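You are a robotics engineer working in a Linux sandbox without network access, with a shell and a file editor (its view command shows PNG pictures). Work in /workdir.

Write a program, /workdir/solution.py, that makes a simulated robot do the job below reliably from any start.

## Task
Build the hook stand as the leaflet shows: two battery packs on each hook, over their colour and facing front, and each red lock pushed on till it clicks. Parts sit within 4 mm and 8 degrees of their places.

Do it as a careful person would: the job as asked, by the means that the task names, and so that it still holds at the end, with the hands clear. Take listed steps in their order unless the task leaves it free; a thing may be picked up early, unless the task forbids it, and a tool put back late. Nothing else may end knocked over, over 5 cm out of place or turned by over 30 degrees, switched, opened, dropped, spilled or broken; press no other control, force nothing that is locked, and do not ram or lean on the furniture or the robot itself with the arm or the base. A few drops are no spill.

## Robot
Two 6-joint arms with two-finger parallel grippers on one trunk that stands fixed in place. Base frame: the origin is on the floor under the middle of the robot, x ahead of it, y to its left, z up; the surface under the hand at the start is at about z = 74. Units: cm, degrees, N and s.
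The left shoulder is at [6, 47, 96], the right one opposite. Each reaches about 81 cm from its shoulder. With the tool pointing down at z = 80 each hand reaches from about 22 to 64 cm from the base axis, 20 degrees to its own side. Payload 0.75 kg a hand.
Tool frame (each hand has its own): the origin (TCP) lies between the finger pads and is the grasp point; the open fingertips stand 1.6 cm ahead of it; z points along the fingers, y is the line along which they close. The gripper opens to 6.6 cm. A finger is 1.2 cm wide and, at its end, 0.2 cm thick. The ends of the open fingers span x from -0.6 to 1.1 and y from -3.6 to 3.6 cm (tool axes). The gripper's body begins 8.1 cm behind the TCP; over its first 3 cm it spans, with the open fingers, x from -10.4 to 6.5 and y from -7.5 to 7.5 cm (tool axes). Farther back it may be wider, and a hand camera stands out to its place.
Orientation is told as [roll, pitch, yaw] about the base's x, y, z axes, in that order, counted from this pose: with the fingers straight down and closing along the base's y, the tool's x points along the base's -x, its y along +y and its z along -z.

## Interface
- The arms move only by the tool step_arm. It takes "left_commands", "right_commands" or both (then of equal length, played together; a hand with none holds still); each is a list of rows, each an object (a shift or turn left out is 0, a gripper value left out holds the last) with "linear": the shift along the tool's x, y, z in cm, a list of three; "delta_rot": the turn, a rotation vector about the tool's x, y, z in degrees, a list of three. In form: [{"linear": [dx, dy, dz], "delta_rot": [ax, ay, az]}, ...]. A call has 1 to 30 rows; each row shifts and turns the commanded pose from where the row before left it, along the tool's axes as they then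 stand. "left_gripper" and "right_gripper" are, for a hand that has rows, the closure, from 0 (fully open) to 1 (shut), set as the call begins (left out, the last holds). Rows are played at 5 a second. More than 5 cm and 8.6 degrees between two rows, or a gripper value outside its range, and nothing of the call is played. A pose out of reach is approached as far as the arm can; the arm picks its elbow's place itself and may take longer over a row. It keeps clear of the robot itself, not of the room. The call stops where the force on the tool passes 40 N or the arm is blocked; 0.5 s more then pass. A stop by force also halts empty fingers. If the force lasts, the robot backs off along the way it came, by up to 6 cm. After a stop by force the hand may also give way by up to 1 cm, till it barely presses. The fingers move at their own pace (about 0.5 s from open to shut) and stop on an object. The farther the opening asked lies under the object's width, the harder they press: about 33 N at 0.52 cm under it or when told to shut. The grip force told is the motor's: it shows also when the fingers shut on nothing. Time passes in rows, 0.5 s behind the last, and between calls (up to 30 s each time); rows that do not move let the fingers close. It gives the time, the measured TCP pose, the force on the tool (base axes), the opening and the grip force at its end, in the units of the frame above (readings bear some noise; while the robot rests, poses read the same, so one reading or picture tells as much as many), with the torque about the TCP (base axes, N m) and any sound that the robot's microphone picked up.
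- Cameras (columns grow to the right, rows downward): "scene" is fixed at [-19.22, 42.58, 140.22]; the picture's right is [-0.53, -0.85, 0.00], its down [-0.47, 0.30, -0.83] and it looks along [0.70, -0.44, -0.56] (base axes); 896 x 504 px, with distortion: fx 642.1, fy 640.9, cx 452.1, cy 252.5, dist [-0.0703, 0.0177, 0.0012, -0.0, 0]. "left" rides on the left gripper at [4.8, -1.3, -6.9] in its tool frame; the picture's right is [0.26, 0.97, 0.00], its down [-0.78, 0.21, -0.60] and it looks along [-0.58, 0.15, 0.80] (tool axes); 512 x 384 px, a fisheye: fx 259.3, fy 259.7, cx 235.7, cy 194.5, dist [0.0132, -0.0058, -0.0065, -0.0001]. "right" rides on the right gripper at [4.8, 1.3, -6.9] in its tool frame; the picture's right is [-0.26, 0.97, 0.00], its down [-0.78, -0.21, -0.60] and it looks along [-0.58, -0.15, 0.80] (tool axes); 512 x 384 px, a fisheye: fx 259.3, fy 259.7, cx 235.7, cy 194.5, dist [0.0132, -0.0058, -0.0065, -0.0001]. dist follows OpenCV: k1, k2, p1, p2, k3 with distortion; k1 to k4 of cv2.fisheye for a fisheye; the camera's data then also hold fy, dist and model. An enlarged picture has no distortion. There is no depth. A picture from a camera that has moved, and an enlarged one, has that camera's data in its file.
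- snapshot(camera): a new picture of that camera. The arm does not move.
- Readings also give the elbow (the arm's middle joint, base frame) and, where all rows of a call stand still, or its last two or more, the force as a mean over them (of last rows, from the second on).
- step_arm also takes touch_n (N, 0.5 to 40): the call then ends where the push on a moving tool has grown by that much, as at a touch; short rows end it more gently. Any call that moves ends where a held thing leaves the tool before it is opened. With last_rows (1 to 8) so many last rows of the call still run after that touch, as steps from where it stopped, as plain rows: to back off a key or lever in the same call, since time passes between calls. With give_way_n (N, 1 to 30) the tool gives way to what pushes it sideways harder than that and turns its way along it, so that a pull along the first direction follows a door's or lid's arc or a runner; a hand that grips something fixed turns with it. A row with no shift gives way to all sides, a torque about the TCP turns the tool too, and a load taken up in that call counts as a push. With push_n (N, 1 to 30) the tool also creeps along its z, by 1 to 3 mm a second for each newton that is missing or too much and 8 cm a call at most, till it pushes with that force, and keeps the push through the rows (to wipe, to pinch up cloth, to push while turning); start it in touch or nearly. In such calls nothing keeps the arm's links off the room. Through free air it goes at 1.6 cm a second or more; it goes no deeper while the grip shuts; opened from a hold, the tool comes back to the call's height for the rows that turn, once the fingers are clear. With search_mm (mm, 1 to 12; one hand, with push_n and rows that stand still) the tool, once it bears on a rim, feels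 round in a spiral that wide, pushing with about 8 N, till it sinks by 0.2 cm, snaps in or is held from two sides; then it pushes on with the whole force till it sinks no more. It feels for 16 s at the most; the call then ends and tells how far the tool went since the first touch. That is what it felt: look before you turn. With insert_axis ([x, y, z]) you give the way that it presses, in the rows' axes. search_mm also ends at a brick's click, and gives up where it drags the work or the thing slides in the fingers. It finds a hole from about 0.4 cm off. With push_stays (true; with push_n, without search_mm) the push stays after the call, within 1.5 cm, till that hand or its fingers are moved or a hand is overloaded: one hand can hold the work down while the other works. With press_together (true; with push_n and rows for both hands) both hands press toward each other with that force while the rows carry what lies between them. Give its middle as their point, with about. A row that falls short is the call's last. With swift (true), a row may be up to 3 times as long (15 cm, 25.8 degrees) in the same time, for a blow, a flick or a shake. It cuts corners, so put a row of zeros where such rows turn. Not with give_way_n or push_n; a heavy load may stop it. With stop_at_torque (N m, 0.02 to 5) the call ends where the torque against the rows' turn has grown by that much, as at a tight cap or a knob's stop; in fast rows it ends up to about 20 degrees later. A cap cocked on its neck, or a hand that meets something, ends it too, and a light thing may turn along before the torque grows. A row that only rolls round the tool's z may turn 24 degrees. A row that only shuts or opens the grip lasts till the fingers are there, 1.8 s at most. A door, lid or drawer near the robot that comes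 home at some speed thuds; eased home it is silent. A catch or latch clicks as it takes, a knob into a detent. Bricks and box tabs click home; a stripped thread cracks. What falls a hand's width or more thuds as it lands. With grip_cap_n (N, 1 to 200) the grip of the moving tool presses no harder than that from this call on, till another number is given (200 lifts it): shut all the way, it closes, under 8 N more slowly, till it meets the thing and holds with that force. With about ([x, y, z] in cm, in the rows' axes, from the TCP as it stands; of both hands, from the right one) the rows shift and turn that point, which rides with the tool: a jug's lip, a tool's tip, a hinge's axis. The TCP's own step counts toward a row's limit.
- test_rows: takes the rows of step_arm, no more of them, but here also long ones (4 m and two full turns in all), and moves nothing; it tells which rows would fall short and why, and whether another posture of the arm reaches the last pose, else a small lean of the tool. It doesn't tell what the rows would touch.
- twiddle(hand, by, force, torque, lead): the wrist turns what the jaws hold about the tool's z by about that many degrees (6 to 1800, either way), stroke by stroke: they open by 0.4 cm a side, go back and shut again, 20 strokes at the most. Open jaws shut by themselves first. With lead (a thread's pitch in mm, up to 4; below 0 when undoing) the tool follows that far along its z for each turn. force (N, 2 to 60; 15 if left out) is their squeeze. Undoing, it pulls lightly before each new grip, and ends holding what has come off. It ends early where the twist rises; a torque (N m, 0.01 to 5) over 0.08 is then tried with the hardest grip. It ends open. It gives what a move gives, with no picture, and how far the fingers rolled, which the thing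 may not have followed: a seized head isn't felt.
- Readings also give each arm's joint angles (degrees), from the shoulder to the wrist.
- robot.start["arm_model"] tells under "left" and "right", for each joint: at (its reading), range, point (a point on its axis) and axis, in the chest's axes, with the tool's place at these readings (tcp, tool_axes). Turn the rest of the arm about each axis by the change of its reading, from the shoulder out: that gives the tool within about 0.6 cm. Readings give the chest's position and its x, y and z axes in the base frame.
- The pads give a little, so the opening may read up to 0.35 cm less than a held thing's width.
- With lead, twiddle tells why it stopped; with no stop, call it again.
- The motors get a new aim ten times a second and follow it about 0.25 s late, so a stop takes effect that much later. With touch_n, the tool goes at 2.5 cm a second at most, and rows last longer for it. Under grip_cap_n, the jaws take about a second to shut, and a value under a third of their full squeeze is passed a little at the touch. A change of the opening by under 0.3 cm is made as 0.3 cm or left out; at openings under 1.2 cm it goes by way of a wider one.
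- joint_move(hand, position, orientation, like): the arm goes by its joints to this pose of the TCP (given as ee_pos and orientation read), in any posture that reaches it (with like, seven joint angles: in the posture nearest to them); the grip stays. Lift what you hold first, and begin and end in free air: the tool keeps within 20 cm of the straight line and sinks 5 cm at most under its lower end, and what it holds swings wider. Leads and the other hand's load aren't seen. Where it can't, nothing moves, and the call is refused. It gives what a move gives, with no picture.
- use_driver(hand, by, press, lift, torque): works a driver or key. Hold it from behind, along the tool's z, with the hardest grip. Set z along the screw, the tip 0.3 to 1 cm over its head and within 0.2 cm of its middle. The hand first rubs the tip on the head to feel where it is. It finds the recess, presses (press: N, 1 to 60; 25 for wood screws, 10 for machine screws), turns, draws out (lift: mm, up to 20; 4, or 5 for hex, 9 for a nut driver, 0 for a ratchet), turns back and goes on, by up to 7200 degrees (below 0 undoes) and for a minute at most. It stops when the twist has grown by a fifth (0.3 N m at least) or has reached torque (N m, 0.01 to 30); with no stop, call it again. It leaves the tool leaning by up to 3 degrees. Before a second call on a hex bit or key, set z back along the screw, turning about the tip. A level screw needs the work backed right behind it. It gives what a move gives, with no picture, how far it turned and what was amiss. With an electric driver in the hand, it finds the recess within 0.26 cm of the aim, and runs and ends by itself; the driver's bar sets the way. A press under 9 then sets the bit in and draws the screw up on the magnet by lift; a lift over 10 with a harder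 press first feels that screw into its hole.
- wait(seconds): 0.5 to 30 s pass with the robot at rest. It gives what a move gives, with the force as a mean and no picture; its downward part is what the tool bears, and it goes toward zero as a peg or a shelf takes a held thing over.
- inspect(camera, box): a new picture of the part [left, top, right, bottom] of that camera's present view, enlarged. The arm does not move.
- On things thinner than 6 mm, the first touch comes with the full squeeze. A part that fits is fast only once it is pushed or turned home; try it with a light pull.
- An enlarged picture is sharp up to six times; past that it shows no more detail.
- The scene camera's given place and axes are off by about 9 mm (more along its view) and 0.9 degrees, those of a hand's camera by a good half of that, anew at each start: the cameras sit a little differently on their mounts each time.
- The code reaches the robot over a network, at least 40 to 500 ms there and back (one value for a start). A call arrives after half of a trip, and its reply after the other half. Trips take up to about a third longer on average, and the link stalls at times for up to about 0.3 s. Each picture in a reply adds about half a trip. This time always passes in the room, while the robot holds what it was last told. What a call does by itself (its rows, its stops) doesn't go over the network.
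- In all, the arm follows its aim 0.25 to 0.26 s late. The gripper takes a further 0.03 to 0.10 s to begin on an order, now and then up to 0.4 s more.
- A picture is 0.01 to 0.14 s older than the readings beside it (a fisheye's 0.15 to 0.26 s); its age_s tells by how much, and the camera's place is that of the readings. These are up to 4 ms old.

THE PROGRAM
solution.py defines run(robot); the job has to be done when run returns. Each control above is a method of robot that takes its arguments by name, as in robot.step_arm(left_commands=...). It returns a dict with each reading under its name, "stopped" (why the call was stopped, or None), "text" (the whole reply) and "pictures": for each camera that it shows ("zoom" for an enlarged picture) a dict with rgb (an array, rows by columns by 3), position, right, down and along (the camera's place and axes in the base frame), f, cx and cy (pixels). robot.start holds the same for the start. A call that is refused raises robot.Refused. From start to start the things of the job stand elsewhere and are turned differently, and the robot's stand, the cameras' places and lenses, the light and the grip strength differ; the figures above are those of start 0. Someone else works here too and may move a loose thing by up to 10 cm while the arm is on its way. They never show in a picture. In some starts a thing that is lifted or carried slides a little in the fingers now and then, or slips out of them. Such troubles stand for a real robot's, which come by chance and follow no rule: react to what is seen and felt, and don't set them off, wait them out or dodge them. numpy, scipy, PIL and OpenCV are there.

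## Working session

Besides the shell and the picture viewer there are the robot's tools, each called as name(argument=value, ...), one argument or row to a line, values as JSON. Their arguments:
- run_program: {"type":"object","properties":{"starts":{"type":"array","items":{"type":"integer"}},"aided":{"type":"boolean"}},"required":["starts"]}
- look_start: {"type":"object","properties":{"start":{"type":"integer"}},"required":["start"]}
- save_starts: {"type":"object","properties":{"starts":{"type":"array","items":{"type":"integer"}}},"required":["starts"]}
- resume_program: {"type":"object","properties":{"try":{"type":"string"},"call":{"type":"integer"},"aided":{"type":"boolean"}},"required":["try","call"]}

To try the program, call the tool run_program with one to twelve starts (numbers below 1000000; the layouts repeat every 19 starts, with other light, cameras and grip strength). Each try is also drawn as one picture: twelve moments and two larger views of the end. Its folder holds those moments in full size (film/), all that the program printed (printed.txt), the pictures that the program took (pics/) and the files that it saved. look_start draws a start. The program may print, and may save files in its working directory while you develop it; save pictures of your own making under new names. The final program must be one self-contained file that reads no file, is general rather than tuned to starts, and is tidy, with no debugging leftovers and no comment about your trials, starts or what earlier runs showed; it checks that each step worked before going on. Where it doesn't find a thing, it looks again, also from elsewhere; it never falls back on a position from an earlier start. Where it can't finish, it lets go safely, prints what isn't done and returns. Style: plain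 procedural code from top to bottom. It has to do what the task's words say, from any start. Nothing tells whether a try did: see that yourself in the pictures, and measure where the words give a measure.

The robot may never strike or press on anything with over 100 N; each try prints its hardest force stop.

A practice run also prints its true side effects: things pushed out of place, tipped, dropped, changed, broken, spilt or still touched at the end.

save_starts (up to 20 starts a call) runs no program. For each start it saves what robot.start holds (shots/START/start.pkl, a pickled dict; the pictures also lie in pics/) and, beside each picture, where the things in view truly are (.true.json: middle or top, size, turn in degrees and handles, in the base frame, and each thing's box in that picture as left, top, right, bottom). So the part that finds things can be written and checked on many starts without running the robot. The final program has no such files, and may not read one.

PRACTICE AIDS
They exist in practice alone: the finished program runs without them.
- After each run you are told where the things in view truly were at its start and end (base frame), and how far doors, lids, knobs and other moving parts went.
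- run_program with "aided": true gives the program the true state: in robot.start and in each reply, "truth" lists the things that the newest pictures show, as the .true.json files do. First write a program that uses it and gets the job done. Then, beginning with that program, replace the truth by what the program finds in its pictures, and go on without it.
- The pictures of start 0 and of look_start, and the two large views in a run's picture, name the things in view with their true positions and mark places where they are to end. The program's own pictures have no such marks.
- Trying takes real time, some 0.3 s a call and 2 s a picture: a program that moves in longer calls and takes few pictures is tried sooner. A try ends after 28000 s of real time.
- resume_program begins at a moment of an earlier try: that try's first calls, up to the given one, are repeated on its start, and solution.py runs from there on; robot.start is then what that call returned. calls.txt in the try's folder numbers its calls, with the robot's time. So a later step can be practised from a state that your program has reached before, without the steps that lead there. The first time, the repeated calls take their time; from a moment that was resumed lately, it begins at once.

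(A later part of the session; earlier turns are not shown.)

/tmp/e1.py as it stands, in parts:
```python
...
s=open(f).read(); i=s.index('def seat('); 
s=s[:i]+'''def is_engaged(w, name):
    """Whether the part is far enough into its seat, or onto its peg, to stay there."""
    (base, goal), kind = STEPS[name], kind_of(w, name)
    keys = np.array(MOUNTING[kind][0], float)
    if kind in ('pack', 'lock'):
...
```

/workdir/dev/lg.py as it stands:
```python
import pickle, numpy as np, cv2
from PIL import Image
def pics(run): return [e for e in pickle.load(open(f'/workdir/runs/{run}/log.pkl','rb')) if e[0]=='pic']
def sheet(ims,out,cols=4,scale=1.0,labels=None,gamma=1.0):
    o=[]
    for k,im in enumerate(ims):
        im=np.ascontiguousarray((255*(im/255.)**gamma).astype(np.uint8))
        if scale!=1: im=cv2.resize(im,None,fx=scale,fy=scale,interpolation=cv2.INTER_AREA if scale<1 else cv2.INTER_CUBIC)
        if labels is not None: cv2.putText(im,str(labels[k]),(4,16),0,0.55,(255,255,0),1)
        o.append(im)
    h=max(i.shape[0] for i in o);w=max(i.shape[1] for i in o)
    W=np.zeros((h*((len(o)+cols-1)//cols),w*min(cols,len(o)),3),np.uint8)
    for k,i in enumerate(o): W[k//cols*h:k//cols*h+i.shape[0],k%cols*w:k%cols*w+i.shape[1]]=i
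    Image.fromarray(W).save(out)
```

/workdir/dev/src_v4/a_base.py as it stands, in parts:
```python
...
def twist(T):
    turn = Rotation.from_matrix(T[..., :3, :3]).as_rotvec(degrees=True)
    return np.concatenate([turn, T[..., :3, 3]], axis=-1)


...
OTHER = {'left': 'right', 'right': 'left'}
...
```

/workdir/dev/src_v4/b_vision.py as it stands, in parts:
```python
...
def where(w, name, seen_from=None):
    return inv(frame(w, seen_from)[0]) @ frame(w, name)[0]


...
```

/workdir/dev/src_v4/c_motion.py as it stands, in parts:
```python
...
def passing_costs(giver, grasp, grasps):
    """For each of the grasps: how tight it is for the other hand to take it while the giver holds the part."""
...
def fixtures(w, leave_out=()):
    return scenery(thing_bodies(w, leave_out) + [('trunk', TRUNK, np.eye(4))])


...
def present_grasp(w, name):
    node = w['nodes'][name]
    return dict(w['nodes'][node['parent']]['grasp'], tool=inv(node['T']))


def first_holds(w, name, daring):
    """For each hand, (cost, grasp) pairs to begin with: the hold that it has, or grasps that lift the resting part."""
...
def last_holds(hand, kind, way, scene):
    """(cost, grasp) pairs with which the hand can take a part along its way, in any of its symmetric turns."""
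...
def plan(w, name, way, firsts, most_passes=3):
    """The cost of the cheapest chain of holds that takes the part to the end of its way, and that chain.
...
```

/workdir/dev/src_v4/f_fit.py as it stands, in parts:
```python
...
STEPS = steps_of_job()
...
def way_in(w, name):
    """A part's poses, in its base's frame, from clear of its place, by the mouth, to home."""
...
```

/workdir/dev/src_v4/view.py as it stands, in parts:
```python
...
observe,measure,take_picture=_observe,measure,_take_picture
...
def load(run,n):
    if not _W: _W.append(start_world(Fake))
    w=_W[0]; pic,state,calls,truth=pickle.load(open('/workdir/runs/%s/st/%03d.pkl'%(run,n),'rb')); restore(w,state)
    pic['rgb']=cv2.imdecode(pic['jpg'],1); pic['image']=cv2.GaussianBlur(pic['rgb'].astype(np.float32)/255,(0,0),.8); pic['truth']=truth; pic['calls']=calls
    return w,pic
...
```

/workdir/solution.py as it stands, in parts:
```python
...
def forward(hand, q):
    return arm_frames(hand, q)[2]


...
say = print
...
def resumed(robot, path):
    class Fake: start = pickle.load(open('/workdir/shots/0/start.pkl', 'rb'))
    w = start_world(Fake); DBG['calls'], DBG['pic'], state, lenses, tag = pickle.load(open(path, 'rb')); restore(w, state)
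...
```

```bash
cd /workdir; cat > /tmp/t34.py <<'E'
import pickle,sys,glob,numpy as np
sys.path.insert(0,'/workdir')
from solution import *
for f in sorted(glob.glob('runs/%s_start*/plays.pkl'%sys.argv[1])):
    P=pickle.load(open(f,'rb')); out=[]
    for i,p in enumerate(P[:-2]):
        if p['load'] and not p['free'] and P[i-1]['load'] is None:
            o=[]
            for r in P[i:i+3]:
                h=r['hand']; g=forward(h,r['path'][-1]); a=forward(h,r['after']); o.append((a-g)[2,3])
            if min(o)<-0.5: out.append('%s(%s)'%(p['load'].replace(' pack ',''),' '.join('%.1f'%v for v in o)))
    say(f[5:16],' '.join(out))
E
python /tmp/t34.py '02[34]'; sed -n '/^def pack_solids/,/^def stand_solids/p;/^def kit_solids/,/^def /p' src/*.py; grep -n "PACK_SLOTS =" -A3 src/*.py
```

```text
023_start39 
023_start41 
023_start46 green2(-1.1 0.1 -0.1) green2(-1.1 0.1 -0.2) green2(-1.1 0.1 -0.1) green2(-1.1 0.1 -0.1) green2(-1.2 0.1 -0.1) green2(-1.1 0.1 -0.1) green2(-1.1 0.1 -0.1) green2(-1.1 0.2 -0.0) green2(-1.1 0.2 -0.1)
023_start47 crossbar(-0.5 -0.4 -0.4)
023_start48 
023_start56 green2(-1.1 0.1 -0.3) green2(-0.7 0.0 -0.2) green2(-0.9 0.3 -0.2) green2(-1.0 0.1 -0.4) green2(-1.0 -0.0 -0.2) green2(-1.1 0.1 -0.3) green2(-1.0 0.3 -0.1) green2(-0.8 -0.0 -0.1) green2(-1.0 0.2 -0.1)
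024_start1/ 
024_start3/ 
024_start43 crossbar(-0.6 -0.5 -0.4)
024_start75 crossbar(-0.4 -0.5 -0.1) green2(-1.1 -1.8 0.5) green2(-1.0 -1.9 0.5) green2(-1.0 -2.0 0.3) green2(-1.1 -2.1 0.3) green2(-1.0 -2.0 0.4) green2(-1.1 -1.4 0.8)
024_start8/ green2(-1.1 -1.4 0.6)
024_start9/ crossbar(-0.6 -0.5 -0.5)
def kit_solids():
    solids = [('table', box((-29.3, 50), (-100, 60), (-4, -0.8))),
              ('board', box((-24.4, 9.45), span(42.95), (-0.8, 0))),
              ('wood', box(span(0.48, 3.5), (-42, -20), (0, 5.45))),
              ('vague', np.vstack([box((14, 38), (-26, 33), -0.8), box((23.5, 30), (-26, 33), 30)]))]
    for s in (1, -1):
        solids += [('vague', box(span(0.3, x + s * 1.2), span(1.9, y), (0, 2))) for x, y, _ in PACK_SLOTS]
        solids += [('vague', box(span(0.8, -13.5), span(0.2, y + s * 1.15), (0, 0.3))) for y in RACK_PLACES]
        solids += [('vague', box(span(0.25, -20 + s * 0.85), span(1, y), (0, 1))) for y in (12, -12)]
    return solids


def stand_solids():
def pack_solids(colour):
    x = span(0.125)
    card = [box(x, span(2.8), (-4.75, 2.88)), box(x, span(2.8), (4.11, 4.75))]
    card += [np.vstack([box(x, (1.32, 2.8), 2.88), box(x, (0, 2.8), 4.11)]) * [1, s, 1] for s in (1, -1)]
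    return [(colour, corners) for corners in card] + [('vague', box(span(0.85), span(2.25), (-4.3, 1.3)))]


def lock_solids():
    return [('red', lathe([(-1, 0.72), (-0.82, 0.9), (0.9, 0.9), (1, 0.8)], 20))]


def scenery(bodies):
    """The solids of (name, shape, pose) bodies as one table."""
    corners = np.vstack([carry(T, shape['corners']) for _, shape, T in bodies])
    return {'planes': np.vstack([shape['planes'] @ inv(T) for _, shape, T in bodies]),
            'low': corners.min(1), 'high': corners.max(1),
            'material': np.concatenate([shape['material'] for _, shape, _ in bodies]),
            'owner': np.concatenate([[name] * len(shape['planes']) for name, shape, _ in bodies])}


def cast(scene, eye, rays, skip=None):
    """For the rays eye + t * ray: t at the first hit and the solid hit (-1: none); skip is a solid for each ray."""
    rays = np.where(np.abs(rays) < 1e-9, 1e-9, rays)
    t0, t1 = (scene['low'] - eye) / rays[:, None], (scene['high'] - eye) / rays[:, None]
    near = np.maximum(np.minimum(t0, t1).max(2), 0) < np.maximum(t0, t1).min(2)
    if skip is not None:
        near[np.arange(len(rays)), skip] = False
    r, s = np.nonzero(near)
    slope = np.einsum('npk,nk->np', scene['planes'][s, :, :3], rays[r])
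    t = -(scene['planes'] @ np.r_[eye, 1])[s] / np.where(slope == 0, 1e-12, slope)
    enter, leave = np.where(slope < 0, t, -np.inf).max(1), np.where(slope < 0, np.inf, t).min(1)
    hits = np.full(near.shape, np.inf)
    hits[r, s] = np.where((enter > 0) & (enter < leave), enter, np.inf)
    first = hits.min(1)
    return first, np.where(np.isfinite(first), hits.argmin(1), -1)


def clearance(scene, points, margin=0.0, most=2.0):
    """For each set of points (sets x points x 3), its least distance from the scenery, less the points' margins."""
    least = np.full(len(points), most)
    margin = np.broadcast_to(margin, points.shape[1])
    far = most + margin.max()
    low, high = points.min(1)[:, None] - far, points.max(1)[:, None] + far
    near = ((low < scene['high']) & (high > scene['low'])).all(2)
    for s in np.nonzero(near.any(0))[0]:
        sets = np.nonzero(near[:, s])[0]
        inside = True
        for k in range(3):
            inside = inside & (np.abs(points[sets, :, k] - (scene['low'][s, k] + scene['high'][s, k]) / 2)
                               < far + (scene['high'][s, k] - scene['low'][s, k]) / 2)
        i, j = np.nonzero(inside)
        gaps = (scene['planes'][s, :, :3] @ points[sets[i], j].T + scene['planes'][s, :, 3:]).max(0)
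        np.minimum.at(least, sets[i], gaps - margin[j])
    return least


# ---------------------------------------------------------------- the estimate
#
# w['nodes'] is a tree of frames.  Each node has six errors in the filter, whose covariance is w['P']:
# for an arm its joints' zero errors, for a camera or a thing a twist in its own frame.

def tool_reading(reply, hand):
    T = pose(reply[hand + '_ee_pos'])
    T[:3, :3] = Rotation.from_euler('xyz', reply[hand + '_orientation'], degrees=True).as_matrix() @ TOOL_DOWN
    return T


def camera_reading(picture):
    T = pose(picture['position'])
    T[:3, :3] = Rotation.from_matrix(np.c_[picture['right'], picture['down'], picture['along']]).as_matrix()
    return T


def take_readings(w, reply):
    w['snaps'] += 'snap' in str(reply.get('heard'))
    for hand in SIDE:
        arm = w['nodes'][hand]
        arm['tool'] = tool_reading(reply, hand)
        arm['width'] = reply[hand + '_gripper_width']
        before = arm.get('q')
        arm['q'] = np.delete(reply[hand + '_joint angles'], 2)
        if before is not None:
            travel = np.minimum(np.abs(arm['q'] - before).sum() / 60, 1)
            w['P'][arm['slot'], arm['slot']] += travel * np.diag([0.04, 0.04, 0.04, 0.08, 0.08, 0.08]) ** 2
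        exact = inverse(hand, arm['tool'])
        if np.abs(exact - arm['q']).max() < 0.4:
            arm['q'] = exact


def add_node(w, name, spread, **fields):
    n = len(w['P'])
    w['P'] = np.pad(w['P'], (0, 6))
    w['P'][n:, n:] = np.diag(np.square(spread))
    w['nodes'][name] = dict(fields, slot=slice(n, n + 6))


def frame(w, name):
    """A node's pose in the base frame, and how that pose's twist (in base axes) follows from the filter's errors."""
    if name is None:
        return np.eye(4), np.zeros((6, len(w['P'])))
    node = w['nodes'][name]
    T, J = frame(w, node['parent'])
    if name in SIDE:
        T = forward(name, node['q'] + node['zero']) @ inv(forward(name, node['q'])) @ node['tool']
        J[:, node['slot']] = adjoint(T) @ screws(name, node['q'] + node['zero'])
    else:
        T = T @ node['T']
        J[:, node['slot']] = adjoint(T)
    return T, J


def where(w, name, seen_from=None):
    return inv(frame(w, seen_from)[0]) @ frame(w, name)[0]


def relative(w, name, seen_from):
    """The pose of a node in another's frame, and how its twist (in its own axes) follows from the filter's errors."""
    (A, JA), (B, JB) = frame(w, seen_from), frame(w, name)
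    return inv(A) @ B, adjoint(inv(B)) @ (JB - JA)


def correct(w, H, information, pull):
    """Kalman update by a measurement of H @ errors, given as its information matrix and vector."""
    gain = w['P'] @ H.T @ inv(np.eye(len(H)) + information @ H @ w['P'] @ H.T)
    errors = gain @ pull
    w['P'] -= gain @ information @ H @ w['P']
    w['P'] = (w['P'] + w['P'].T) / 2
    for name, node in w['nodes'].items():
        if name in SIDE:
            node['zero'] = node['zero'] + errors[node['slot']]
        else:
            node['T'] = node['T'] @ untwist(errors[node['slot']])


def covariance(node, spread, about):
    """Of a thing that moves by this spread in its parent's axes, turning about a point of its own."""
    A = adjoint(pose(about) @ inv(pose(-node['T'][:3, 3]) @ node['T']))
    return A @ np.diag(np.square(spread)) @ A.T


def loosen(w, name, spread, about=(0, 0, 0)):
    node = w['nodes'][name]
    w['P'][node['slot'], node['slot']] += covariance(node, spread, about)


def mishap(w, name):
    """The covariance of a thing's pose after a slide in the fingers or a nudge."""
    node = w['nodes'][name]
    if node['parent'] in SIDE:
        return covariance(node, (3, 9, 3, 0.5, 0.05, 0.5), w['nodes'][node['parent']]['grasp']['point'])
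    if name == 'stand':
        return covariance(node, (0.05, 0.05, 3, 0.6, 0.6, 0.01), (0, 0, 0))
    spread = {'kit': (1, 1, 5, 0.6, 0.6, 0.05), 'stand': (1, 1, 0.3, 0.05, 0.2, 0.6), 'crossbar': (3, 3, 3, 0.1, 0.4, 0.4)}
    return covariance(node, spread.get(node['parent'], (3, 3, 5, 0.5, 0.1, 0.1)), (0, 0, 0))


def attach(w, name, parent):
    """From now on the thing moves with another parent."""
    node = w['nodes'][name]
    T, H = relative(w, name, parent)
    F = np.eye(len(w['P']))
    F[node['slot']] = H
    w['P'] = F @ w['P'] @ F.T
    node.update(parent=parent, T=T)


def put(w, name, parent, T, spread):
    """Forgets what was known of a thing's pose and sets it anew."""
    node = w['nodes'][name]
    w['P'][node['slot']] = 0
    w['P'][:, node['slot']] = 0
    node.update(parent=parent, T=T)
    loosen(w, name, spread)


def gripper_bodies(hand, T, width):
    return [(hand, FINGER[s], T @ pose((0, s * width / 2, 0))) for s in (1, -1)] + [(hand, PALM[hand], T)]


def arm_bodies(w, hand):
    arm = w['nodes'][hand]
    shoulder, elbow, _ = arm_frames(hand, arm['q'] + arm['zero'])
    return gripper_bodies(hand, where(w, hand), arm['width']) + [(hand, LINK, shoulder), (hand, LINK, elbow)]


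def is_lost(w, name):
    return name is not None and (w['nodes'][name].get('lost', False) or is_lost(w, w['nodes'][name]['parent']))


def thing_bodies(w, leave_out=()):
    return [(name, node['shape'], where(w, name)) for name, node in w['nodes'].items()
            if 'shape' in node and not is_lost(w, name) and name not in leave_out]


def all_bodies(w):
    return thing_bodies(w) + arm_bodies(w, 'left') + arm_bodies(w, 'right')


# ---------------------------------------------------------------- fitting outlines to pictures

def tint(rgb):
    """Two colour ratios and the (played down) brightness, all as logarithms."""
    log = np.log(rgb + np.float32(0.04))
    return np.stack([log[..., 0] - log[..., 1], log[..., 2] - log[..., 1], 0.35 * log.mean(-1)], -1)


TINTS = tint(np.array(list(COLOURS.values())))


def project(picture, points):
    return points[..., :2] / np.maximum(points[..., 2:], 1e-3) * picture['f'] + picture['centre']


def pixels(image, at):
    at = at.astype(np.float32)
    return cv2.remap(image, at[..., 0], at[..., 1], cv2.INTER_LINEAR, borderMode=cv2.BORDER_REPLICATE)


def outline(picture, camera, scene, body, spacing):
    """Points on a body's visible outline, with outward normals (camera frame), expected contrast and likely error."""
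    name, shape, T = body
    M = inv(camera) @ T
    a, b = carry(M, shape['a']), carry(M, shape['b'])
    n1, n2 = shape['n1'] @ M[:3, :3].T, shape['n2'] @ M[:3, :3].T
    facing1, facing2 = (n1 * unit(a)).sum(1), (n2 * unit(a)).sum(1)
    crease = shape['crease'] & (np.maximum(facing1, facing2) < -0.15)
    good = ((facing1 * facing2 < 0) | crease) & (shape['material'][shape['solid']] > TABLE)
    (height, width), f, (cx, cy) = picture['image'].shape[:2], picture['f'], picture['centre']
    start, end = np.zeros(len(a)), np.ones(len(a))
    for border in ((f, 0, cx - 4), (-f, 0, width - 5 - cx), (0, f, cy - 4), (0, -f, height - 5 - cy)):
        da, db = a @ border, b @ border
        crossing = da / np.where(da == db, 1e-9, da - db)
        good &= (da > 0) | (db > 0)
        start = np.where(da < 0, np.maximum(start, crossing), start)
        end = np.where(db < 0, np.minimum(end, crossing), end)
    edge = np.nonzero(good & (end > start))[0]
    a, b = (a + start[:, None] * (b - a))[edge], (a + end[:, None] * (b - a))[edge]
    lengths = norm(project(picture, a) - project(picture, b), axis=1)
    total = np.floor(np.cumsum(lengths) / np.clip(lengths.sum() / 45, 5, spacing) + 0.5).astype(int)
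    count = np.diff(total, prepend=0)
    k = np.repeat(np.arange(len(edge)), count)
    if not len(k):
        return None
    a, b, edge = a[k], b[k], edge[k]
    u = (np.arange(len(k)) - (total - count)[k] + 0.5) / count[k]
    X = a + (u * a[:, 2] / (u * a[:, 2] + (1 - u) * b[:, 2]))[:, None] * (b - a)
    N = unit(np.cross(a, b))
    N *= np.sign((N * (n1 + n2)[edge]).sum(1))[:, None]
    beside = X + np.maximum(1.5 * X[:, 2:] / f, 0.04) * N
    own = (scene['owner'] == name).argmax() + shape['solid'][edge]
    t, hit = cast(scene, camera[:3, 3], np.vstack([X, beside]) @ camera[:3, :3].T, np.r_[own, own])
    gap = (t.reshape(2, -1) - 1) * norm(X, axis=1)
    material, behind = scene['material'][own], np.where(hit < 0, VAGUE, scene['material'][hit])[len(X):]
    keep = (gap[0] > -0.03) & (gap[1] > -0.3) & ((behind != material) | crease[edge])
    if not keep.any():
        return None
    contrast = unit(TINTS[material] - TINTS[behind]) * ((behind != VAGUE) & ~crease[edge])[:, None]
    return X[keep], N[keep], contrast[keep], EDGE_ERROR[material[keep], None]


def edges_near(picture, X, N, contrast, reach):
    """Along each outline point's normal: the distances (pixels) and merits of the five best edges within reach."""
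    stride = 1 + reach // 45
    image = picture['image'] if stride == 1 else cv2.GaussianBlur(picture['image'], (0, 0), 0.7 * stride)
    at, normal = project(picture, X), unit(N[:, :2]) * stride
    d = np.arange(-(reach // stride) - 3, reach // stride + 4)
    line = at[:, None] + d[:, None] * normal[:, None]
    profile = np.mean([pixels(image, line + s * (normal[:, None, ::-1] * [1, -1])) for s in (-3, -1, 1, 3)], 0)
    inside, outside = (profile[:, :-4] + profile[:, 1:-3]) / 2, (profile[:, 3:-1] + profile[:, 4:]) / 2
    step = norm((inside - outside) @ np.float32([[1, 0, 0.2], [-1, -1, 0.2], [0, 1, 0.2]]), axis=2)
    before, here, after = step[:, :-2], step[:, 1:-1], step[:, 2:]
    peak = (here > before) & (here >= after)
    distance = d[3:-3] + peak * 0.5 * (before - after) / np.minimum(before + after - 2 * here, -1e-9)
    change = (tint(inside) - tint(outside))[:, 1:-1]
    strength = (change ** 2).sum(2)
    agreement = np.where(contrast.any(1)[:, None], (unit(change) * contrast[:, None]).sum(2), 0.5)
    merit = peak * strength / (strength + 0.05 ** 2) * np.clip(0.4 + 0.8 * agreement, 0.1, 1)
    best = np.argsort(-merit, 1)[:, :5]
    return stride * np.take_along_axis(distance, best, 1), np.take_along_axis(merit, best, 1)


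def edge_matches(view, move, root, search, reach):
    """For a view of a group that is moved by so much: its outline points' rows of the fit, or None if it is hidden."""
    picture, camera, group, others = view
    T = group[0][2]
    bodies = [(name, shape, T @ move @ inv(T) @ B) for name, shape, B in group]
    scene = scenery(bodies + others)
    found = [o for o in (outline(picture, camera, scene, body, picture['spacing']) for body in bodies) if o]
    if sum(len(o[0]) for o in found) < 8:
        return None
    X, N, contrast, error = map(np.vstack, zip(*found))
    M, scale = inv(T @ move) @ camera, picture['f'] / X[:, 2] / norm(N[:, :2], axis=1)
    gradient = (N * scale[:, None]) @ M[:3, :3].T
    J = np.c_[np.radians(np.cross(carry(M, X), gradient)), gradient]
< truncated lines 320-2315 >
... if col not in cache: cache[col]=[make_shape(f(p,*col))]+[make_shape(f(dict(p,**{k:p[k]+.02}),*col)) for k in keys]
        S=cache[col]; P=P+np.diag([.5,.5,.5,.05,.05,.05])**2
        r=fit(pic,cam,[(name,S[0],T)],others,P)
        if not r or r['support']<.6: continue
        sup.append(r['support']); T=T@untwist(r['twist']); sc=scenery([(name,S[0],T)]+others); o=outline(pic,cam,sc,(name,S[0],T),5)
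        if not o: continue
        X,N,c=o; dist,merit=edges_near(pic,X,N,c,5); m=merit*np.exp(-.5*(dist/1.5)**2); wt=m.sum(1)/(m.sum(1)+.15); res=(m*dist).sum(1)/(m.sum(1)+1e-9)
        Mx=inv(T)@cam; sc_=(pic['f']/X[:,2]/norm(N[:,:2],axis=1)); gr=(N*sc_[:,None])@Mx[:3,:3].T; J=np.c_[np.radians(np.cross(carry(Mx,X),gr)),gr]; D=[]
        for s in S[1:]:
            o2=outline(pic,cam,scenery([(name,s,T)]+others),(name,s,T),3); k=(norm(X[:,None]-o2[0],axis=2)+.5*norm(N[:,None]-o2[1],axis=2)).argmin(1)
            dd=((o2[0][k]-X)*N).sum(1)/.02; wt=wt*(np.abs(dd)<1.6); D.append(dd*sc_)
        F=np.c_[np.array(D).T,J]; Hh=(F.T*wt/9)@F; b=(F.T*wt/9)@res; n=len(keys); Hh[n:,n:]+=inv(P); b[n:]-=inv(P)@r['twist']
        K=Hh[:n,n:]@inv(Hh[n:,n:]); A+=Hh[:n,:n]-K@Hh[n:,:n]; g+=b[:n]-K@b[n:]
    dx=solve(A,g); sd=np.sqrt(np.diag(inv(A))); p={k:p[k]+x for k,x in zip(keys,dx)}
    print(np.mean(sup).round(3),' '.join('%s=%.3f(%.3f)'%(k,p[k],s) for k,s in zip(keys,sd)))
"""slides.py run...: true motion of held parts in the tool frame, and of things that no hand was near"""
import sys,glob
exec(open('/workdir/src/errs.py').read().split("if __name__=='__main__':\n    run,a,b")[0])
for run in sys.argv[1:]:
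    N=len(glob.glob('/workdir/runs/%s/st/*.pkl'%run)); last={}; seen=[]; say('##',run,N)
    for n in range(10,N+1):
        w,pic,truth=state(run,n); G=gauge(w,run)
        for h in SIDE:
            name=held_by(w,h)
            if not name: last.pop(h,None); continue
            r=compare(w,run,name,truth)
            if r is None: continue
            est,t,T=r
            if norm(est-t['centre'])>6: say('p%d %s far'%(n,name),est,t['centre'],'w%.2f'%w['nodes'][h]['width']); continue
            p=carry(inv(G@where(w,h)),np.array([t['centre']]))[0]
            if h in last and last[h][0]==name and norm(p-last[h][1])>0.38: say('p%d %s moved in tool'%(n,name),p-last[h][1],'w%.2f'%w['nodes'][h]['width'])
            last[h]=name,p
        for name,node in w['nodes'].items():
            if node['parent']=='kit' and 'kind' in node and not node.get('lost') and name not in seen:
                r=compare(w,run,name,truth)
                if r and 0.6<norm(r[0]-r[1]['centre'])<5: say('p%d %s off'%(n,name),r[0],r[1]['centre']); seen.append(name)
"""view.py run pic... : overlays of the model (before the fit: cyan, after: magenta)"""
import sys; sys.path.insert(0,'/workdir/dev')
from lg import sheet
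for f in ('a_base','b_vision','c_motion','d_job','e_steps','f_fit','g_search','h_run','dbg'): exec(open('/workdir/src/%s.py'%f).read())
observe,measure,take_picture=_observe,measure,_take_picture
class Fake:
    start=pickle.load(open('/workdir/shots/0/start.pkl','rb'))
_W=[]
def load(run,n):
    if not _W: _W.append(start_world(Fake))
    w=_W[0]; pic,state,calls,truth=pickle.load(open('/workdir/runs/%s/st/%03d.pkl'%(run,n),'rb')); restore(w,state)
    pic['rgb']=cv2.imdecode(pic['jpg'],1); pic['image']=cv2.GaussianBlur(pic['rgb'].astype(np.float32)/255,(0,0),.8); pic['truth']=truth; pic['calls']=calls
    return w,pic
def overlay(w,pic,im,col,z=1):
    B=thing_bodies(w)+arm_bodies(w,'left')+arm_bodies(w,'right'); sc=scenery(B); cam=where(w,pic['camera'])
    for b in thing_bodies(w):
        o=outline(pic,cam,sc,b,7/z)
        if o:
            for p in np.round((project(pic,o[0])+.5)*z-.5).astype(int): cv2.circle(im,tuple(map(int,p)),1,col,-1)
def picture_of(run,n,mode='fit',z=1):
    w,pic=load(run,n); im=np.ascontiguousarray(cv2.resize((255*(pic['rgb']/255.)**.65).astype(np.uint8),None,fx=z,fy=z,interpolation=cv2.INTER_CUBIC))
    if mode in('both','pre'): overlay(w,pic,im,(0,255,255),z)
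    if mode in('both','fit'): observe(w,[pic]); print(n,'; '.join(DBG['log'])); DBG['log'].clear(); overlay(w,pic,im,(255,0,255),z)
    return im
if __name__=='__main__':
    run,mode,scale,cols=sys.argv[1],sys.argv[2],float(sys.argv[3]),int(sys.argv[4]); N=list(map(int,sys.argv[5:]))
    sheet([picture_of(run,n,mode,max(scale,1)) for n in N],'/tmp/a.png',cols,min(scale,1),labels=N)
def hit(w,pic,node,px,axis,val):
    M=where(w,pic['camera'],node); d=M[:3,:3]@np.r_[(np.array(px,float)-pic['centre'])/pic['f'],1]; o=M[:3,3]
    return (o+d*(val-o[axis])/d[axis]).round(2)
def scatter(series,xr,yr,title='',S=(260,220)):
    im=np.full((S[1],S[0],3),255,np.uint8); f=lambda x,y:(int((x-xr[0])/(xr[1]-xr[0])*(S[0]-10)+5),int((yr[1]-y)/(yr[1]-yr[0])*(S[1]-10)+5))
    for v in np.linspace(*yr,9): cv2.line(im,f(xr[0],v),f(xr[1],v),(150,150,150) if abs(v)<1e-9 else (225,225,225))
    cv2.line(im,f(0,yr[0]),f(0,yr[1]),(150,150,150))
    for x,y,c in series: cv2.circle(im,f(np.clip(x,*xr),np.clip(y,*yr)),2,c,-1)
    cv2.putText(im,title,(6,16),0,.45,(0,0,0)); return im


def run(robot):
    w = start_world(Spy(robot)); print(stamp())
    survey(w); checkpoint(w, 'survey')
    print('kit', twist(where(w, 'kit')), 'stand', twist(w['nodes']['stand']['T']))
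    for h in SIDE:
        n = w['nodes'][h]; c = w['nodes'][h + ' camera']; sd = np.sqrt(np.diag(w['P']))
        print(h, n['zero'], sd[n['slot']], 'cam', twist(inv(c['mount']) @ c['T']), sd[c['slot']], 'drift', n['drift'])


def run(robot):
    if 'pictures' in robot.start and len(robot.start['pictures']) == 3:
        w = start_world(Spy(robot)); survey(w); checkpoint(w, 'survey')
    else:
        w, tag = resumed(robot, open('/workdir/src/resume.txt').read().strip())
    failed = []
    for name, (base, goal) in STEPS.items():
        if base in failed: failed.append(name); continue
        if is_done(w, name): continue
        for attempt in range(3):
            try:
                if not is_placed(w, name): mount(w, name); checkpoint(w, name)
                if not is_done(w, name): click_home(w, name); checkpoint(w, name + ' click')
                break
            except Setback as e:
                print('SETBACK', e, stamp(), [w['nodes'][h]['width'] for h in SIDE]); checkpoint(w, 'setback ' + name)
                if w['nodes'][name]['parent'] in SIDE and not still_holds(w, w['nodes'][name]['parent']):
                    attach(w, name, 'kit'); w['nodes'][name]['lost'] = True
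                for h in SIDE:
                    if not held_by(w, h): rest(w, h)
                take_picture(w, 'scene'); print([(t) for t in DBG['truth'] or [] if w['nodes'][name]['kind']['name'] in str(t)])
                if w['nodes'][name].get('lost'): failed.append(name); break
        else:
            failed.append(name)
            if w['nodes'][name]['parent'] in SIDE: say('STUCK', name); return
    for h in SIDE: rest(w, h)
    import resource; say('failed', failed, stamp(), resource.getrusage(0).ru_maxrss // 1000, 'MB')


def run(robot):
    global send_rows
    w = start_world(Spy(robot)); plain = send_rows
    for h in SIDE: reset_aim(w, h)
    for h in SIDE: rest(w, h)
    def by_joints(w, hand, rows, **k):
        T = w['nodes'][hand]['aim']
        r = w['robot'].joint_move(hand=hand, position=T[:3, 3].tolist(), orientation=Rotation.from_matrix(T[:3, :3] @ TOOL_DOWN).as_euler('xyz', degrees=True).tolist())
        take_readings(w, r); return r
    hand = 'left'
    travel(w, hand, np.array((50, 25, 70, -20, 50, 150), float)); T0 = where(w, hand)
    for mode in ('fine', 'joint', 'finegive', 'fine.4'):
        rnd = np.random.default_rng(0); reset_aim(w, hand); n0 = len(DBG['plays']); t0 = time.time()
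        send_rows = by_joints if mode == 'joint' else plain
        for k in range(36):
            size = (0.15, 0.15, 0.4, 0.08, 0.6)[k % 5]
            T = T0 if k % 12 == 0 else where(w, hand) @ untwist(rnd.normal(size=6) * size * np.repeat([1.5, .6], 3))
            go_straight(w, hand, T, still=2, pace=.4 if mode == 'fine.4' else .15, **({'give_way_n': 30} if mode == 'finegive' else {}))
        E = np.array([twist(inv(forward(hand, p['path'][-1])) @ forward(hand, p['after'])) for p in DBG['plays'][n0 + 2:]])
        print(mode, np.percentile(norm(E[:, 3:], axis=1), [50, 80, 95]), E.std(0), time.time() - t0)
    pickle.dump(DBG['plays'], open('plays.pkl', 'wb'))


def run(robot):
    w, tag = resumed(robot, open('/workdir/src/resume.txt').read().strip()); todo = steps_of_job()
    todo = todo[(['survey'] + [s[1] for s in todo]).index(tag):]
    rest(w, 'left')
    for at, heading, tilt, roll in (((-4.5, -11.1, 15.7), 80, 80, 0), ((-4.5, -11.1, 15.7), 55, 70, 180), ((-4.5, -11.1, 15.7), 0, 75, 180), ((-13.5, -25, 1), -20, 30, 0), ((-13.5, -25, 1), 40, 50, 180)):
        T = where(w, 'kit') @ pose(at) @ spin('z', heading) @ spin('y', -tilt) @ DOWN @ spin('z', roll) @ pose((-3.5, 0, -11))
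        try:
            if arm_room('right', inverse('right', T)[None], *hand_points('right', 2.1), obstacles(w, 'right'))[0] < .5: print('no room'); continue
            travel(w, 'right', T); look(w, 'right', 'hook 4', 'stand'); look(w, 'right', 'hook 4' if at[2] > 5 else 'lock 1'); print(stamp())
        except Setback as e: print(e)
    for fit_it, name, base, goal in todo:
        fit_it(w, name, base, goal); checkpoint(w, name)


GIVE = np.array([0.65, 0.16, 0.15, 0.64, 0.28, 0.6])
def press(w, hand, q, force, **o):
    torque = 0.573 * (forward(hand, q)[:3, :3].T @ force) @ screws(hand, q)[3:]
    return play(w, hand, [q], free=False, extra=GIVE * torque, pace=1.0, **o)


def run(robot):
    w, tag = resumed(robot, '/workdir/runs/016_start0/ck_0562.pkl')
    for k in range(4): loosen(w, 'hook %d' % (k + 1), (1, 1.5, 1, .1, .1, .1))
    w['nodes']['orange pack 2']['lost'] = True
    for n in ('purple pack 2', 'green pack 2'): loosen(w, n, (1, 1, 2, .4, .1, .1))
    rest(w, 'left'); rest(w, 'right'); look(w, 'scene', 'crossbar', 'stand')
    log = []
    for name, base, mode in (('lock 1', 'hook 3', 'own'), ('lock 2', 'hook 4', 'builtin')):
        goal = PEG @ pose((PEG_TIP, 0, 0))
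        way = pose([(-2.5, 0, 0), (-1.4, 0, 0), (-0.7, 0, 0), (0.25, 0, 0)]) @ goal
        hand = fetch(w, name, where(w, base) @ way)
        travel(w, hand, tool_for(w, name, base, pose((-1, 0, 0)) @ way[0]))
        may_have_slid(w, name)
        points = around(w, base, (-8, 0, -1.5), 4)
        eyes = (hand, 'scene')
        for eye in eyes: look(w, eye, name, base, points=points)
        settle(w, hand, tool_for(w, name, base, way[0]), within=0.3)
        ends = [(1, 0, 0), (-1, 0, 0)]
        line_up(w, name, base, way[1], ends[:1], [1, 2], eyes, points)
        print('lined', misses(w, name, base, way[1], ends).ravel())
        for k in (2, 3): print(ease(w, hand, tool_for(w, name, base, way[k])), misses(w, name, base, goal, ends).ravel(), DBG['last'][hand + '_mean force'])
        T = where(w, hand); X = where(w, base)[:3, 0]; S0 = where(w, 'stand'); q = joints(w, hand); arm = w['nodes'][hand]
        for d in (4, 8, 11, 14, 17, 20, 23, 26, 29):
            if mode == 'own': r = press(w, hand, q, d * X)
            else:
                try: r = robot.step_arm(right_commands=[{}] * 15, push_n=d, insert_axis=(T[:3, :3].T @ X).tolist(), give_way_n=2)
                except robot.Refused as e:
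                    print(e); r = robot.step_arm(right_commands=[{}] * 15, push_n=d, insert_axis=(T[:3, :3].T @ X).tolist(), search_mm=1)
                DBG['calls'] += 1; take_readings(w, r); print([l for l in r['text'].split('\n') if not l.startswith(('clock', 'left', 'right', 'chest'))])
            log.append((mode, d, inverse(hand, arm['aim']), arm['q'].copy(), r))
            may_have_slid(w, name, 0.5); loosen(w, 'stand', (.1, .3, .3, .15, .1, .05)); loosen(w, base, (.3, .5, .5, .03, .03, .03))
            for eye in ('scene', hand): look(w, eye, name, base, points=points if eye != 'scene' else points_of(w, 'stand'))
            print('%.1f' % d, 'tool', twist(inv(T) @ where(w, hand))[:3], (where(w, hand) - T)[:3, 3], 'F', r.get(hand + '_mean force'), 'miss', misses(w, name, base, goal, ends).ravel(), 'stand', twist(inv(S0) @ where(w, 'stand')))
            if 'click' in r['text'] or norm(where(w, 'stand')[:3, 3] - S0[:3, 3]) > .6 or norm(twist(inv(S0) @ where(w, 'stand'))[:3]) > 3: break
        pickle.dump(log, open('log.pkl', 'wb'))
        if mode == 'own': press(w, hand, joints(w, hand), 0 * X)
        else: reset_aim(w, hand)
        attach(w, name, base); set_grip(w, hand, 3.5); go_straight(w, hand, backed_off(where(w, hand)), step=1.0)
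        loosen(w, name, (2, 2, 2, .3, .1, .1)); loosen(w, 'stand', (.1, .3, .3, .15, .1, .05))
        for eye in eyes: look(w, eye, name, base, points=points)
        print('final', misses(w, name, base, goal, ends).ravel(), 'stand', twist(inv(S0) @ where(w, 'stand')))


_send_rows = send_rows
DROP = set()


def send_rows(w, hand, rows, **options):
    load = held_by(w, hand)
    if load in DROP and sum(norm(r.get('linear', 0)) for r in rows) > 18:
        DROP.remove(load); k = max(int(len(rows) * DBG['rng'].uniform(0.15, 0.7)), 1)
        _send_rows(w, hand, rows[:k], **options)
        print('DROP', load, where(w, load, 'kit')[:3, 3], stamp())
        w['robot'].step_arm(**{hand + '_commands': [{}] * 3, hand + '_gripper': 0.0})
        set_grip(w, hand, 0); reset_aim(w, hand)
        raise Setback('dropped')
    return _send_rows(w, hand, rows, **options)


def run(robot):
    w = start_world(Spy(robot)); survey(w); checkpoint(w, 'survey')
    DBG['rng'] = np.random.default_rng(int(abs(robot.start['left_ee_pos'][0]) * 100))
    names = ['crossbar', 'hook 1', 'hook 2', 'hook 3', 'teal pack 1', 'orange pack 1', 'purple pack 1', 'lock 1', 'lock 2', 'lock 3']
    DROP.update(['hook 2', 'hook 3', 'teal pack 1', 'purple pack 1', 'lock 2', 'lock 3'])
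    failed = []
    for name in names:
        if STEPS[name][0] in failed: failed.append(name); continue
        doubt = False
        for attempt in range(5):
            try:
                if doubt: take_stock(w, name)
                doubt = False
                do_step(w, name)
                checkpoint(w, name); break
            except Setback as e:
                print('SETBACK', e, stamp(), [w['nodes'][h]['width'] for h in SIDE]); checkpoint(w, 'setback ' + name); doubt = True
                if 'nowhere' in str(e): break
        if not is_done(w, name): failed.append(name); clear_hands(w)
    clear_hands(w); say('failed', failed, stamp())
src/a_base.py:219:PACK_SLOTS = [(-18.5, 22.3, 'purple'), (-18.5, 39.5, 'orange'), (-7.5, 22.3, 'teal'), (-7.5, 39.5, 'green'),
src/a_base.py-220-              (-7.5, 30.9, 'purple'), (3.5, 22.3, 'green'), (3.5, 30.9, 'orange'), (3.5, 39.5, 'teal')]
src/a_base.py-221-RACK_PLACES = [-22.2 - 5.8 * k for k in range(4)]
src/a_base.py-222-BOARD_TOP = 74.8
```

```bash
cd /workdir; grep -E "plan lock|SETBACK.*lock|found lock|== lock|bear down" runs/024_start75/log.txt | cut -c1-230; echo; grep -E "lock 4" -A1 runs/024_start1/log.txt | cut -c1-230 | head -40
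```

```text
plan lock 1 10.8 r pt[0,0,0] z[0,0,-1] y[1,0,0] > l pt[-0.1,0,0] z[0.6,0,0.8] y[0,1,0] @[47,-7,84] width 6.59 [c895 p462 1358s cpu186]
plan lock 1 inf NONE  [c911 p469 1379s cpu188]
SETBACK no hand can take the lock 1 to its place [c916 p469 1390s cpu188] [2.78, 3.73]
found lock 1 on kit at [ 47.61 -10.68  75.54] x [-0.  1.  0.] z [ 0.5 -0.   0.9] ('err', array([ 0.31,  0.32, -0.16]), 0.0, 90) [c925 p476 1404s cpu193]
plan lock 1 11.3 r pt[0,0,0] z[0,-0.7,-0.7] y[1,0,0] > l pt[-0.1,0,0] z[0,0.7,0.7] y[0,0.7,0.7] @[47,-7,91] width 3.73 [c925 p476 1408s cpu196]
plan lock 1 10.8 r pt[0,0,0] z[0,-0.7,-0.7] y[1,0,0] > l pt[-0.1,0,0] z[-0.2,1,0] y[0,0,1] @[51,-7,84] width 1.94 [c941 p483 1428s cpu197]
plan lock 1 1.4 l pt[-0.1,0,0] z[-0.2,1,0] y[0,0,1] width 1.68 [c961 p492 1464s cpu199]
bear down stand right 2.4 [-10.  -3.   1.] [ 0.7  0.3 -0.7] [c987 p507 1514s cpu204]
== lock 1 [c1010 p510 1564s cpu205]
plan lock 2 10.8 r pt[0,0,0] z[0,0,-1] y[1,0,0] > l pt[-0.1,0,0] z[0.6,0,0.8] y[0,1,0] @[47,-7,84] width 0.00 [c1010 p510 1567s cpu207]
plan lock 2 inf NONE  [c1027 p517 1587s cpu209]
SETBACK no hand can take the lock 2 to its place [c1032 p517 1598s cpu209] [5.09, 5.33]
found lock 2 on kit at [ 51.01 -10.51  75.51] x [-0.  1.  0.] z [ 0.5  0.  -0.8] ('err', array([ 0.41,  0.49, -0.19]), 0.0, 90) [c1041 p524 1613s cpu213]
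plan lock 2 11.2 r pt[0,0,0] z[0,-0.4,0.9] y[1,0,0] > l pt[-0.1,0,0] z[0.6,0.3,-0.7] y[0,0.9,0.4] @[47,-7,84] width 5.33 [c1041 p524 1614s cpu214]
plan lock 2 11.1 r pt[0,0,0] z[0,-0.4,0.9] y[1,0,0] > l pt[-0.1,0,0] z[0.6,0.3,-0.7] y[0,0.9,0.4] @[51,-7,91] width 1.94 [c1057 p531 1634s cpu216]
plan lock 2 1.1 l pt[-0.1,0,0] z[0.6,0.3,-0.7] y[0,0.9,0.4] width 1.68 [c1076 p540 1668s cpu217]
bear down stand right 2.0 [-10.  -6.   1.] [ 0.5  0.2 -0.9] [c1098 p555 1704s cpu223]
== lock 2 [c1122 p558 1753s cpu224]
plan lock 3 7.6 r pt[-0.1,0,0] z[0.2,0,-1] y[0,1,0] width 0.00 [c1122 p558 1754s cpu225]
plan lock 3 5.9 r pt[-0.1,0,0] z[0.2,0,-1] y[0,1,0] width 1.66 [c1139 p565 1773s cpu226]
bear down stand left 1.2 [-10.   0.   1.] [ 0.7  0.  -0.7] [c1160 p580 1811s cpu232]
== lock 3 [c1182 p583 1859s cpu233]
plan lock 4 2.1 r pt[-0.1,0,0] z[0.2,0,-1] y[0,1,0] width 3.47 [c1182 p583 1859s cpu233]
plan lock 4 0.5 r pt[-0.1,0,0] z[0.2,0,-1] y[0,1,0] width 1.66 [c1198 p590 1876s cpu234]
bear down stand left 1.5 [-10.  -6.   1.] [ 0.7 -0.3 -0.7] [c1219 p605 1908s cpu239]
== lock 4 [c1245 p608 1975s cpu241]

plan lock 4 1.7 r pt[-0.1,0,0] z[0.2,0,-1] y[0,1,0] width 0.00 [c940 p476 1459s cpu202]
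SETBACK the lock 4 is not where it was thought to be [c946 p478 1469s cpu203] [5.07, 3.51]
== setback lock 4 [c946 p478 1469s cpu203]
search lock 4 [c950 p481 1477s cpu204]
   patch 0 2 0.98 [ -1.64  85.88 142.57 -21.62 -37.4    0.56] 1 [c953 p483 1480s cpu205]
   identify lock 4 4.3 0.97 4.3 0.97 ev 0.97 [ -5.36 -11.92 174.62 -21.74 -37.51   0.79]
found lock 4 on kit at [ 34.25 -27.35  75.68] x [-1.   0.1 -0. ] z [-0.1 -0.1  1. ] ('err', array([-12.45, -33.75, -14.52]), 90.0, 90) [c956 p485 1486s cpu208]
plan lock 4 3.0 r pt[-0.1,0,0] z[0,0,-1] y[0,1,0] width 3.51 [c956 p485 1487s cpu208]
plan lock 4 0.7 r pt[-0.1,0,0] z[0,0,-1] y[0,1,0] width 1.68 [c971 p492 1502s cpu209]
entered [-0.79  0.39  0.  ]
--
SETBACK the lock 4 does not go onto the hook 4 [c1008 p513 1570s cpu216] [5.07, 1.68]
== setback lock 4 [c1008 p513 1570s cpu216]
search lock 4 [c1013 p516 1580s cpu217]
   patch 0 3 1.27 [ -19.35   20.4  -152.15  -15.35    0.29    6.84] 1 [c1017 p519 1588s cpu219]
   identify lock 4 5.8 0.94 5.8 0.94 ev 0.98 [  59.61  -11.82 -148.88  -15.17    0.21    9.39]
found lock 4 on right at [40.66 10.41 84.37] x [-0.7 -0.4 -0.6] z [-0.7  0.   0.7] ('err', array([-6.04, -3.39, -5.83]), 90.0, 90) [c1021 p522 1600s cpu222]
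plan lock 4 0.8 r pt[0.1,0,0] z[0,-0.4,-0.9] y[0,0.9,0.4] width 1.68 [c1021 p522 1600s cpu222]
   jump hook 4 p526 [-1.1   0.1   0.63  0.04  0.05  0.03] 0.73
--
== lock 4 [c1068 p540 1696s cpu230]
review [('hook 1', np.float64(0.71), np.float64(0.1)), ('teal pack 1', np.float64(0.97), np.float64(0.05)), ('teal pack 2', np.float64(0.97), np.float64(0.09)), ('lock 1', np.float64(0.98), np.float64(0.05))]
--
review [('hook 4', np.float64(0.74), np.float64(0.15)), ('green pack 1', np.float64(0.98), np.float64(0.12)), ('green pack 2', np.float64(0.94), np.float64(0.12)), ('lock 4', np.float64(0.98), np.float64(0.05))]
```

```bash
cd /workdir; cat > /tmp/t35.py <<'E'
import sys
exec(open('/workdir/src/view.py').read().split("def overlay")[0])
run,n,name=sys.argv[1],int(sys.argv[2]),sys.argv[3]
w,pic=load(run,n); observe(w,[pic])
base=STEPS[name][0]; way=where(w,base)@way_in(w,name)
h=w['nodes'][name]['parent']; g=present_grasp(w,name); say(h,twist(inv(w['nodes'][h]['grasp']['tool'])@g['tool']))
scene=fixtures(w,[name]); kind=w['nodes'][name]['kind']
L=last_holds(OTHER[h],kind,way,scene); say(len(L), np.round(sorted(c for c,_ in L)[::max(len(L)//10,1)],1))
ends,grasps=zip(*L)
for gg in (w['nodes'][h]['grasp'],g):
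    pc=passing_costs(h,gg,grasps); say(np.isfinite(pc).sum(), np.sort(pc)[:8], np.sort(pc+ends)[:8])
c,ch=plan(w,name,way,first_holds(w,name,False))
E
python /tmp/t35.py 024_start75 469 "lock 1"; python /tmp/t35.py 024_start75 517 "lock 2"; grep -h "plan lock" runs/024_start{1,43,3}/log.txt | cut -c1-150 | grep ">"
```

```text
right [-0.24 -0.07 -0.02  0.18 -0.04  0.09]
256 [0.  0.  0.2 0.2 0.5 0.5 1.  1.1 1.4 1.9 2.3]
15 [3.24 3.36 3.57 3.57 3.86 3.89 3.96 4.12] [4.07 4.17 4.29 4.48 4.54 4.64 4.7  4.7 ]
0 [inf inf inf inf inf inf inf inf] [inf inf inf inf inf inf inf inf]
plan lock 1 inf NONE  [c0 p0 2s cpu2]
right [-0.3   0.01 -0.03  0.16 -0.03  0.06]
208 [0.  0.  0.1 0.2 0.4 0.7 0.8 1.1 1.5 1.7 1.9]
7 [3.57 3.96 4.12 4.14 4.15 4.27 4.33  inf] [4.17 4.55 4.81 4.96 5.03 5.03 5.14  inf]
0 [inf inf inf inf inf inf inf inf] [inf inf inf inf inf inf inf inf]
plan lock 2 29.1 r pt[0,0,0] z[0,0,-1] y[1,0,0] > l pt[-0.1,0,0] z[-0.2,-0.7,0.7] y[0,0.7,0.7] @[47,-7,84] > r pt[0,0,0] z[0,0.7,-0.7] y[1,0,0] @[51,-7,91] > l pt[-0.1,0,0] z[0.6,-0.6,0.6] y[0,0.7,0.7] @[51,-7,84] width 1.94 [c0 p0 6s cpu6]
plan lock 1 10.2 r pt[0,0,0] z[0,0,-1] y[1,0,0] > l pt[-0.1,0,0] z[-0.2,0,1] y[0,1,0] @[41,-2,91] width 3.71 [c693 p374 1018s cpu154]
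plan lock 1 10.4 r pt[0,0,0] z[0,0,-1] y[1,0,0] > l pt[-0.1,0,0] z[-0.2,0,1] y[0,1,0] @[41,-2,91] width 1.95 [c709 p381 1042s cpu156]
plan lock 2 10.3 r pt[0,0,0] z[0,0,-1] y[1,0,0] > l pt[-0.1,0,0] z[0,0,1] y[0,1,0] @[41,-2,91] width 0.00 [c776 p408 1180s cpu174]
plan lock 2 10.2 r pt[0,0,0] z[0,0,-1] y[1,0,0] > l pt[-0.1,0,0] z[0,0.4,0.9] y[0,0.9,0.4] @[41,-2,91] width 1.91 [c792 p415 1201s cpu176]
plan lock 3 10.3 r pt[0,0,0] z[0,0,-1] y[1,0,0] > l pt[-0.1,0,0] z[-0.2,0,1] y[0,1,0] @[41,-2,91] width 0.00 [c857 p442 1317s cpu192]
plan lock 3 10.0 r pt[0,0,0] z[0,0,-1] y[1,0,0] > l pt[-0.1,0,0] z[-0.2,0,1] y[0,1,0] @[41,-2,91] width 1.95 [c873 p449 1335s cpu193]
plan lock 1 10.4 r pt[0,0,0] z[0,0,-1] y[1,0,0] > l pt[-0.1,0,0] z[-0.2,0,1] y[0,1,0] @[45,17,91] width 6.60 [c962 p498 1497s cpu230]
plan lock 1 11.1 r pt[0,0,0] z[0,0,-1] y[1,0,0] > l pt[-0.1,0,0] z[-0.2,-0.7,0.7] y[0,0.7,0.7] @[41,-7,84] width 1.92 [c978 p505 1523s cpu231]
plan lock 2 10.7 r pt[0,0,0] z[0,0,-1] y[1,0,0] > l pt[-0.1,0,0] z[0,0,1] y[0,1,0] @[45,-7,91] width 0.00 [c1045 p532 1663s cpu245]
plan lock 2 10.2 r pt[0,0,0] z[0,0,-1] y[1,0,0] > l pt[-0.1,0,0] z[0,0.7,0.7] y[0,0.7,0.7] @[45,-7,84] width 1.92 [c1062 p539 1687s cpu246]
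plan lock 1 10.5 r pt[0,0,0] z[0,0,-1] y[1,0,0] > l pt[-0.1,0,0] z[0,0,1] y[0,1,0] @[45,7,91] width 6.59 [c840 p438 1219s cpu209]
plan lock 1 9.7 r pt[0,0,0] z[0,0,-1] y[1,0,0] > l pt[-0.1,0,0] z[0,0,1] y[0,1,0] @[45,7,91] width 1.95 [c856 p445 1238s cpu212]
```

```bash
cd /workdir; grep -B7 -A8 "jump stand p277" runs/024_start9/log.txt | cut -c1-200; grep -E "^p2(6[89]|7[0-9]) " runs/024_start9/fits.txt | cut -c1-160
```

```text
plan green pack 1 6.4 l pt[0,0,3.4] z[-0.3,0,-1] y[0,1,0] > r pt[0,0,0] z[1,0,-0.3] y[0,1,0] @[33,11,82] width 5.54 [c460 p246 659s cpu94]
plan green pack 1 1.2 r pt[0,0,0] z[1,0,-0.3] y[0,1,0] width 5.54 [c478 p255 690s cpu96]
entered [-0.02 -0.05 -0.06]
placed [ 0.22  0.06  0.11 -0.01  0.07  0.19]
final [ 0.6   0.06 -0.01  0.    0.03  0.02] 0.96
== green pack 1 [c511 p276 737s cpu105]
plan teal pack 2 0.7 l pt[0,0,3.4] z[0,0,-1] y[0,1,0] width 6.55 [c511 p276 738s cpu105]
   jump stand p277 [-0.    0.    2.76  0.7   0.08  0.  ] 0.85
   jump stand p279 [-0.    0.    2.75  0.73  0.03  0.  ] 0.85
plan teal pack 2 0.4 l pt[0,0,3.4] z[0,0,-1] y[0,1,0] width 5.54 [c529 p283 759s cpu107]
entered [-0.04  0.01 -0.03]
placed [ 0.13  0.12 -0.16  0.02  0.03  0.12]
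final [ 0.33  0.24 -0.13 -0.    0.01 -0.01] 0.94
== teal pack 2 [c561 p304 800s cpu112]
plan orange pack 2 1.5 l pt[0,0,3.4] z[0.5,0,-0.9] y[0,1,0] width 6.59 [c561 p304 800s cpu112]
plan orange pack 2 1.2 l pt[0,0,3.4] z[0.5,0,-0.9] y[0,1,0] width 5.54 [c579 p311 820s cpu114]
p268 rls: kit 171 0.95 (0.0,0.00,s2); stand 287 0.96 (0.0,0.02,s1); crossbar 165 0.95 (0.0,0.02,s1); hook2 10 0.98 (0.0,0.00,s0); hook3 182 0.75 (0.3,0.04,s1); 
p271 rls: kit 172 0.95 (0.0,0.00,s2); stand 291 0.95 (0.0,0.01,s1); crossbar 159 0.95 (0.0,0.03,s1); hook2 10 0.98 (0.0,0.00,s0); hook3 182 0.76 (0.1,0.04,s1); 
p274 rls: kit 203 0.94 (0.0,0.01,s1); stand 258 0.91 (0.1,0.03,s2); crossbar 155 0.95 (0.0,0.03,s1); lock1 18 0.99 (0.1,0.00,s0); lock2 25 0.94 (0.1,0.00,s0); h
p277 ls: kit 137 0.97 (0.1,0.14,s3); stand!JUMP 21 0.85 (2.8,0.71,s2); crossbar 17 0.97 (1.2,0.31,s1); hook1 9 0.92 (0.6,0.08,s1); purple2 29 0.98 (0.0,0.00,s0)
p279 ls: kit 127 0.96 (0.0,0.05,s1); stand!JUMP 21 0.85 (2.8,0.73,s2); crossbar 17 0.95 (1.7,0.42,s2); hook1 8 0.92 (0.7,0.09,s1); purple2 29 0.98 (0.0,0.00,s0)
```

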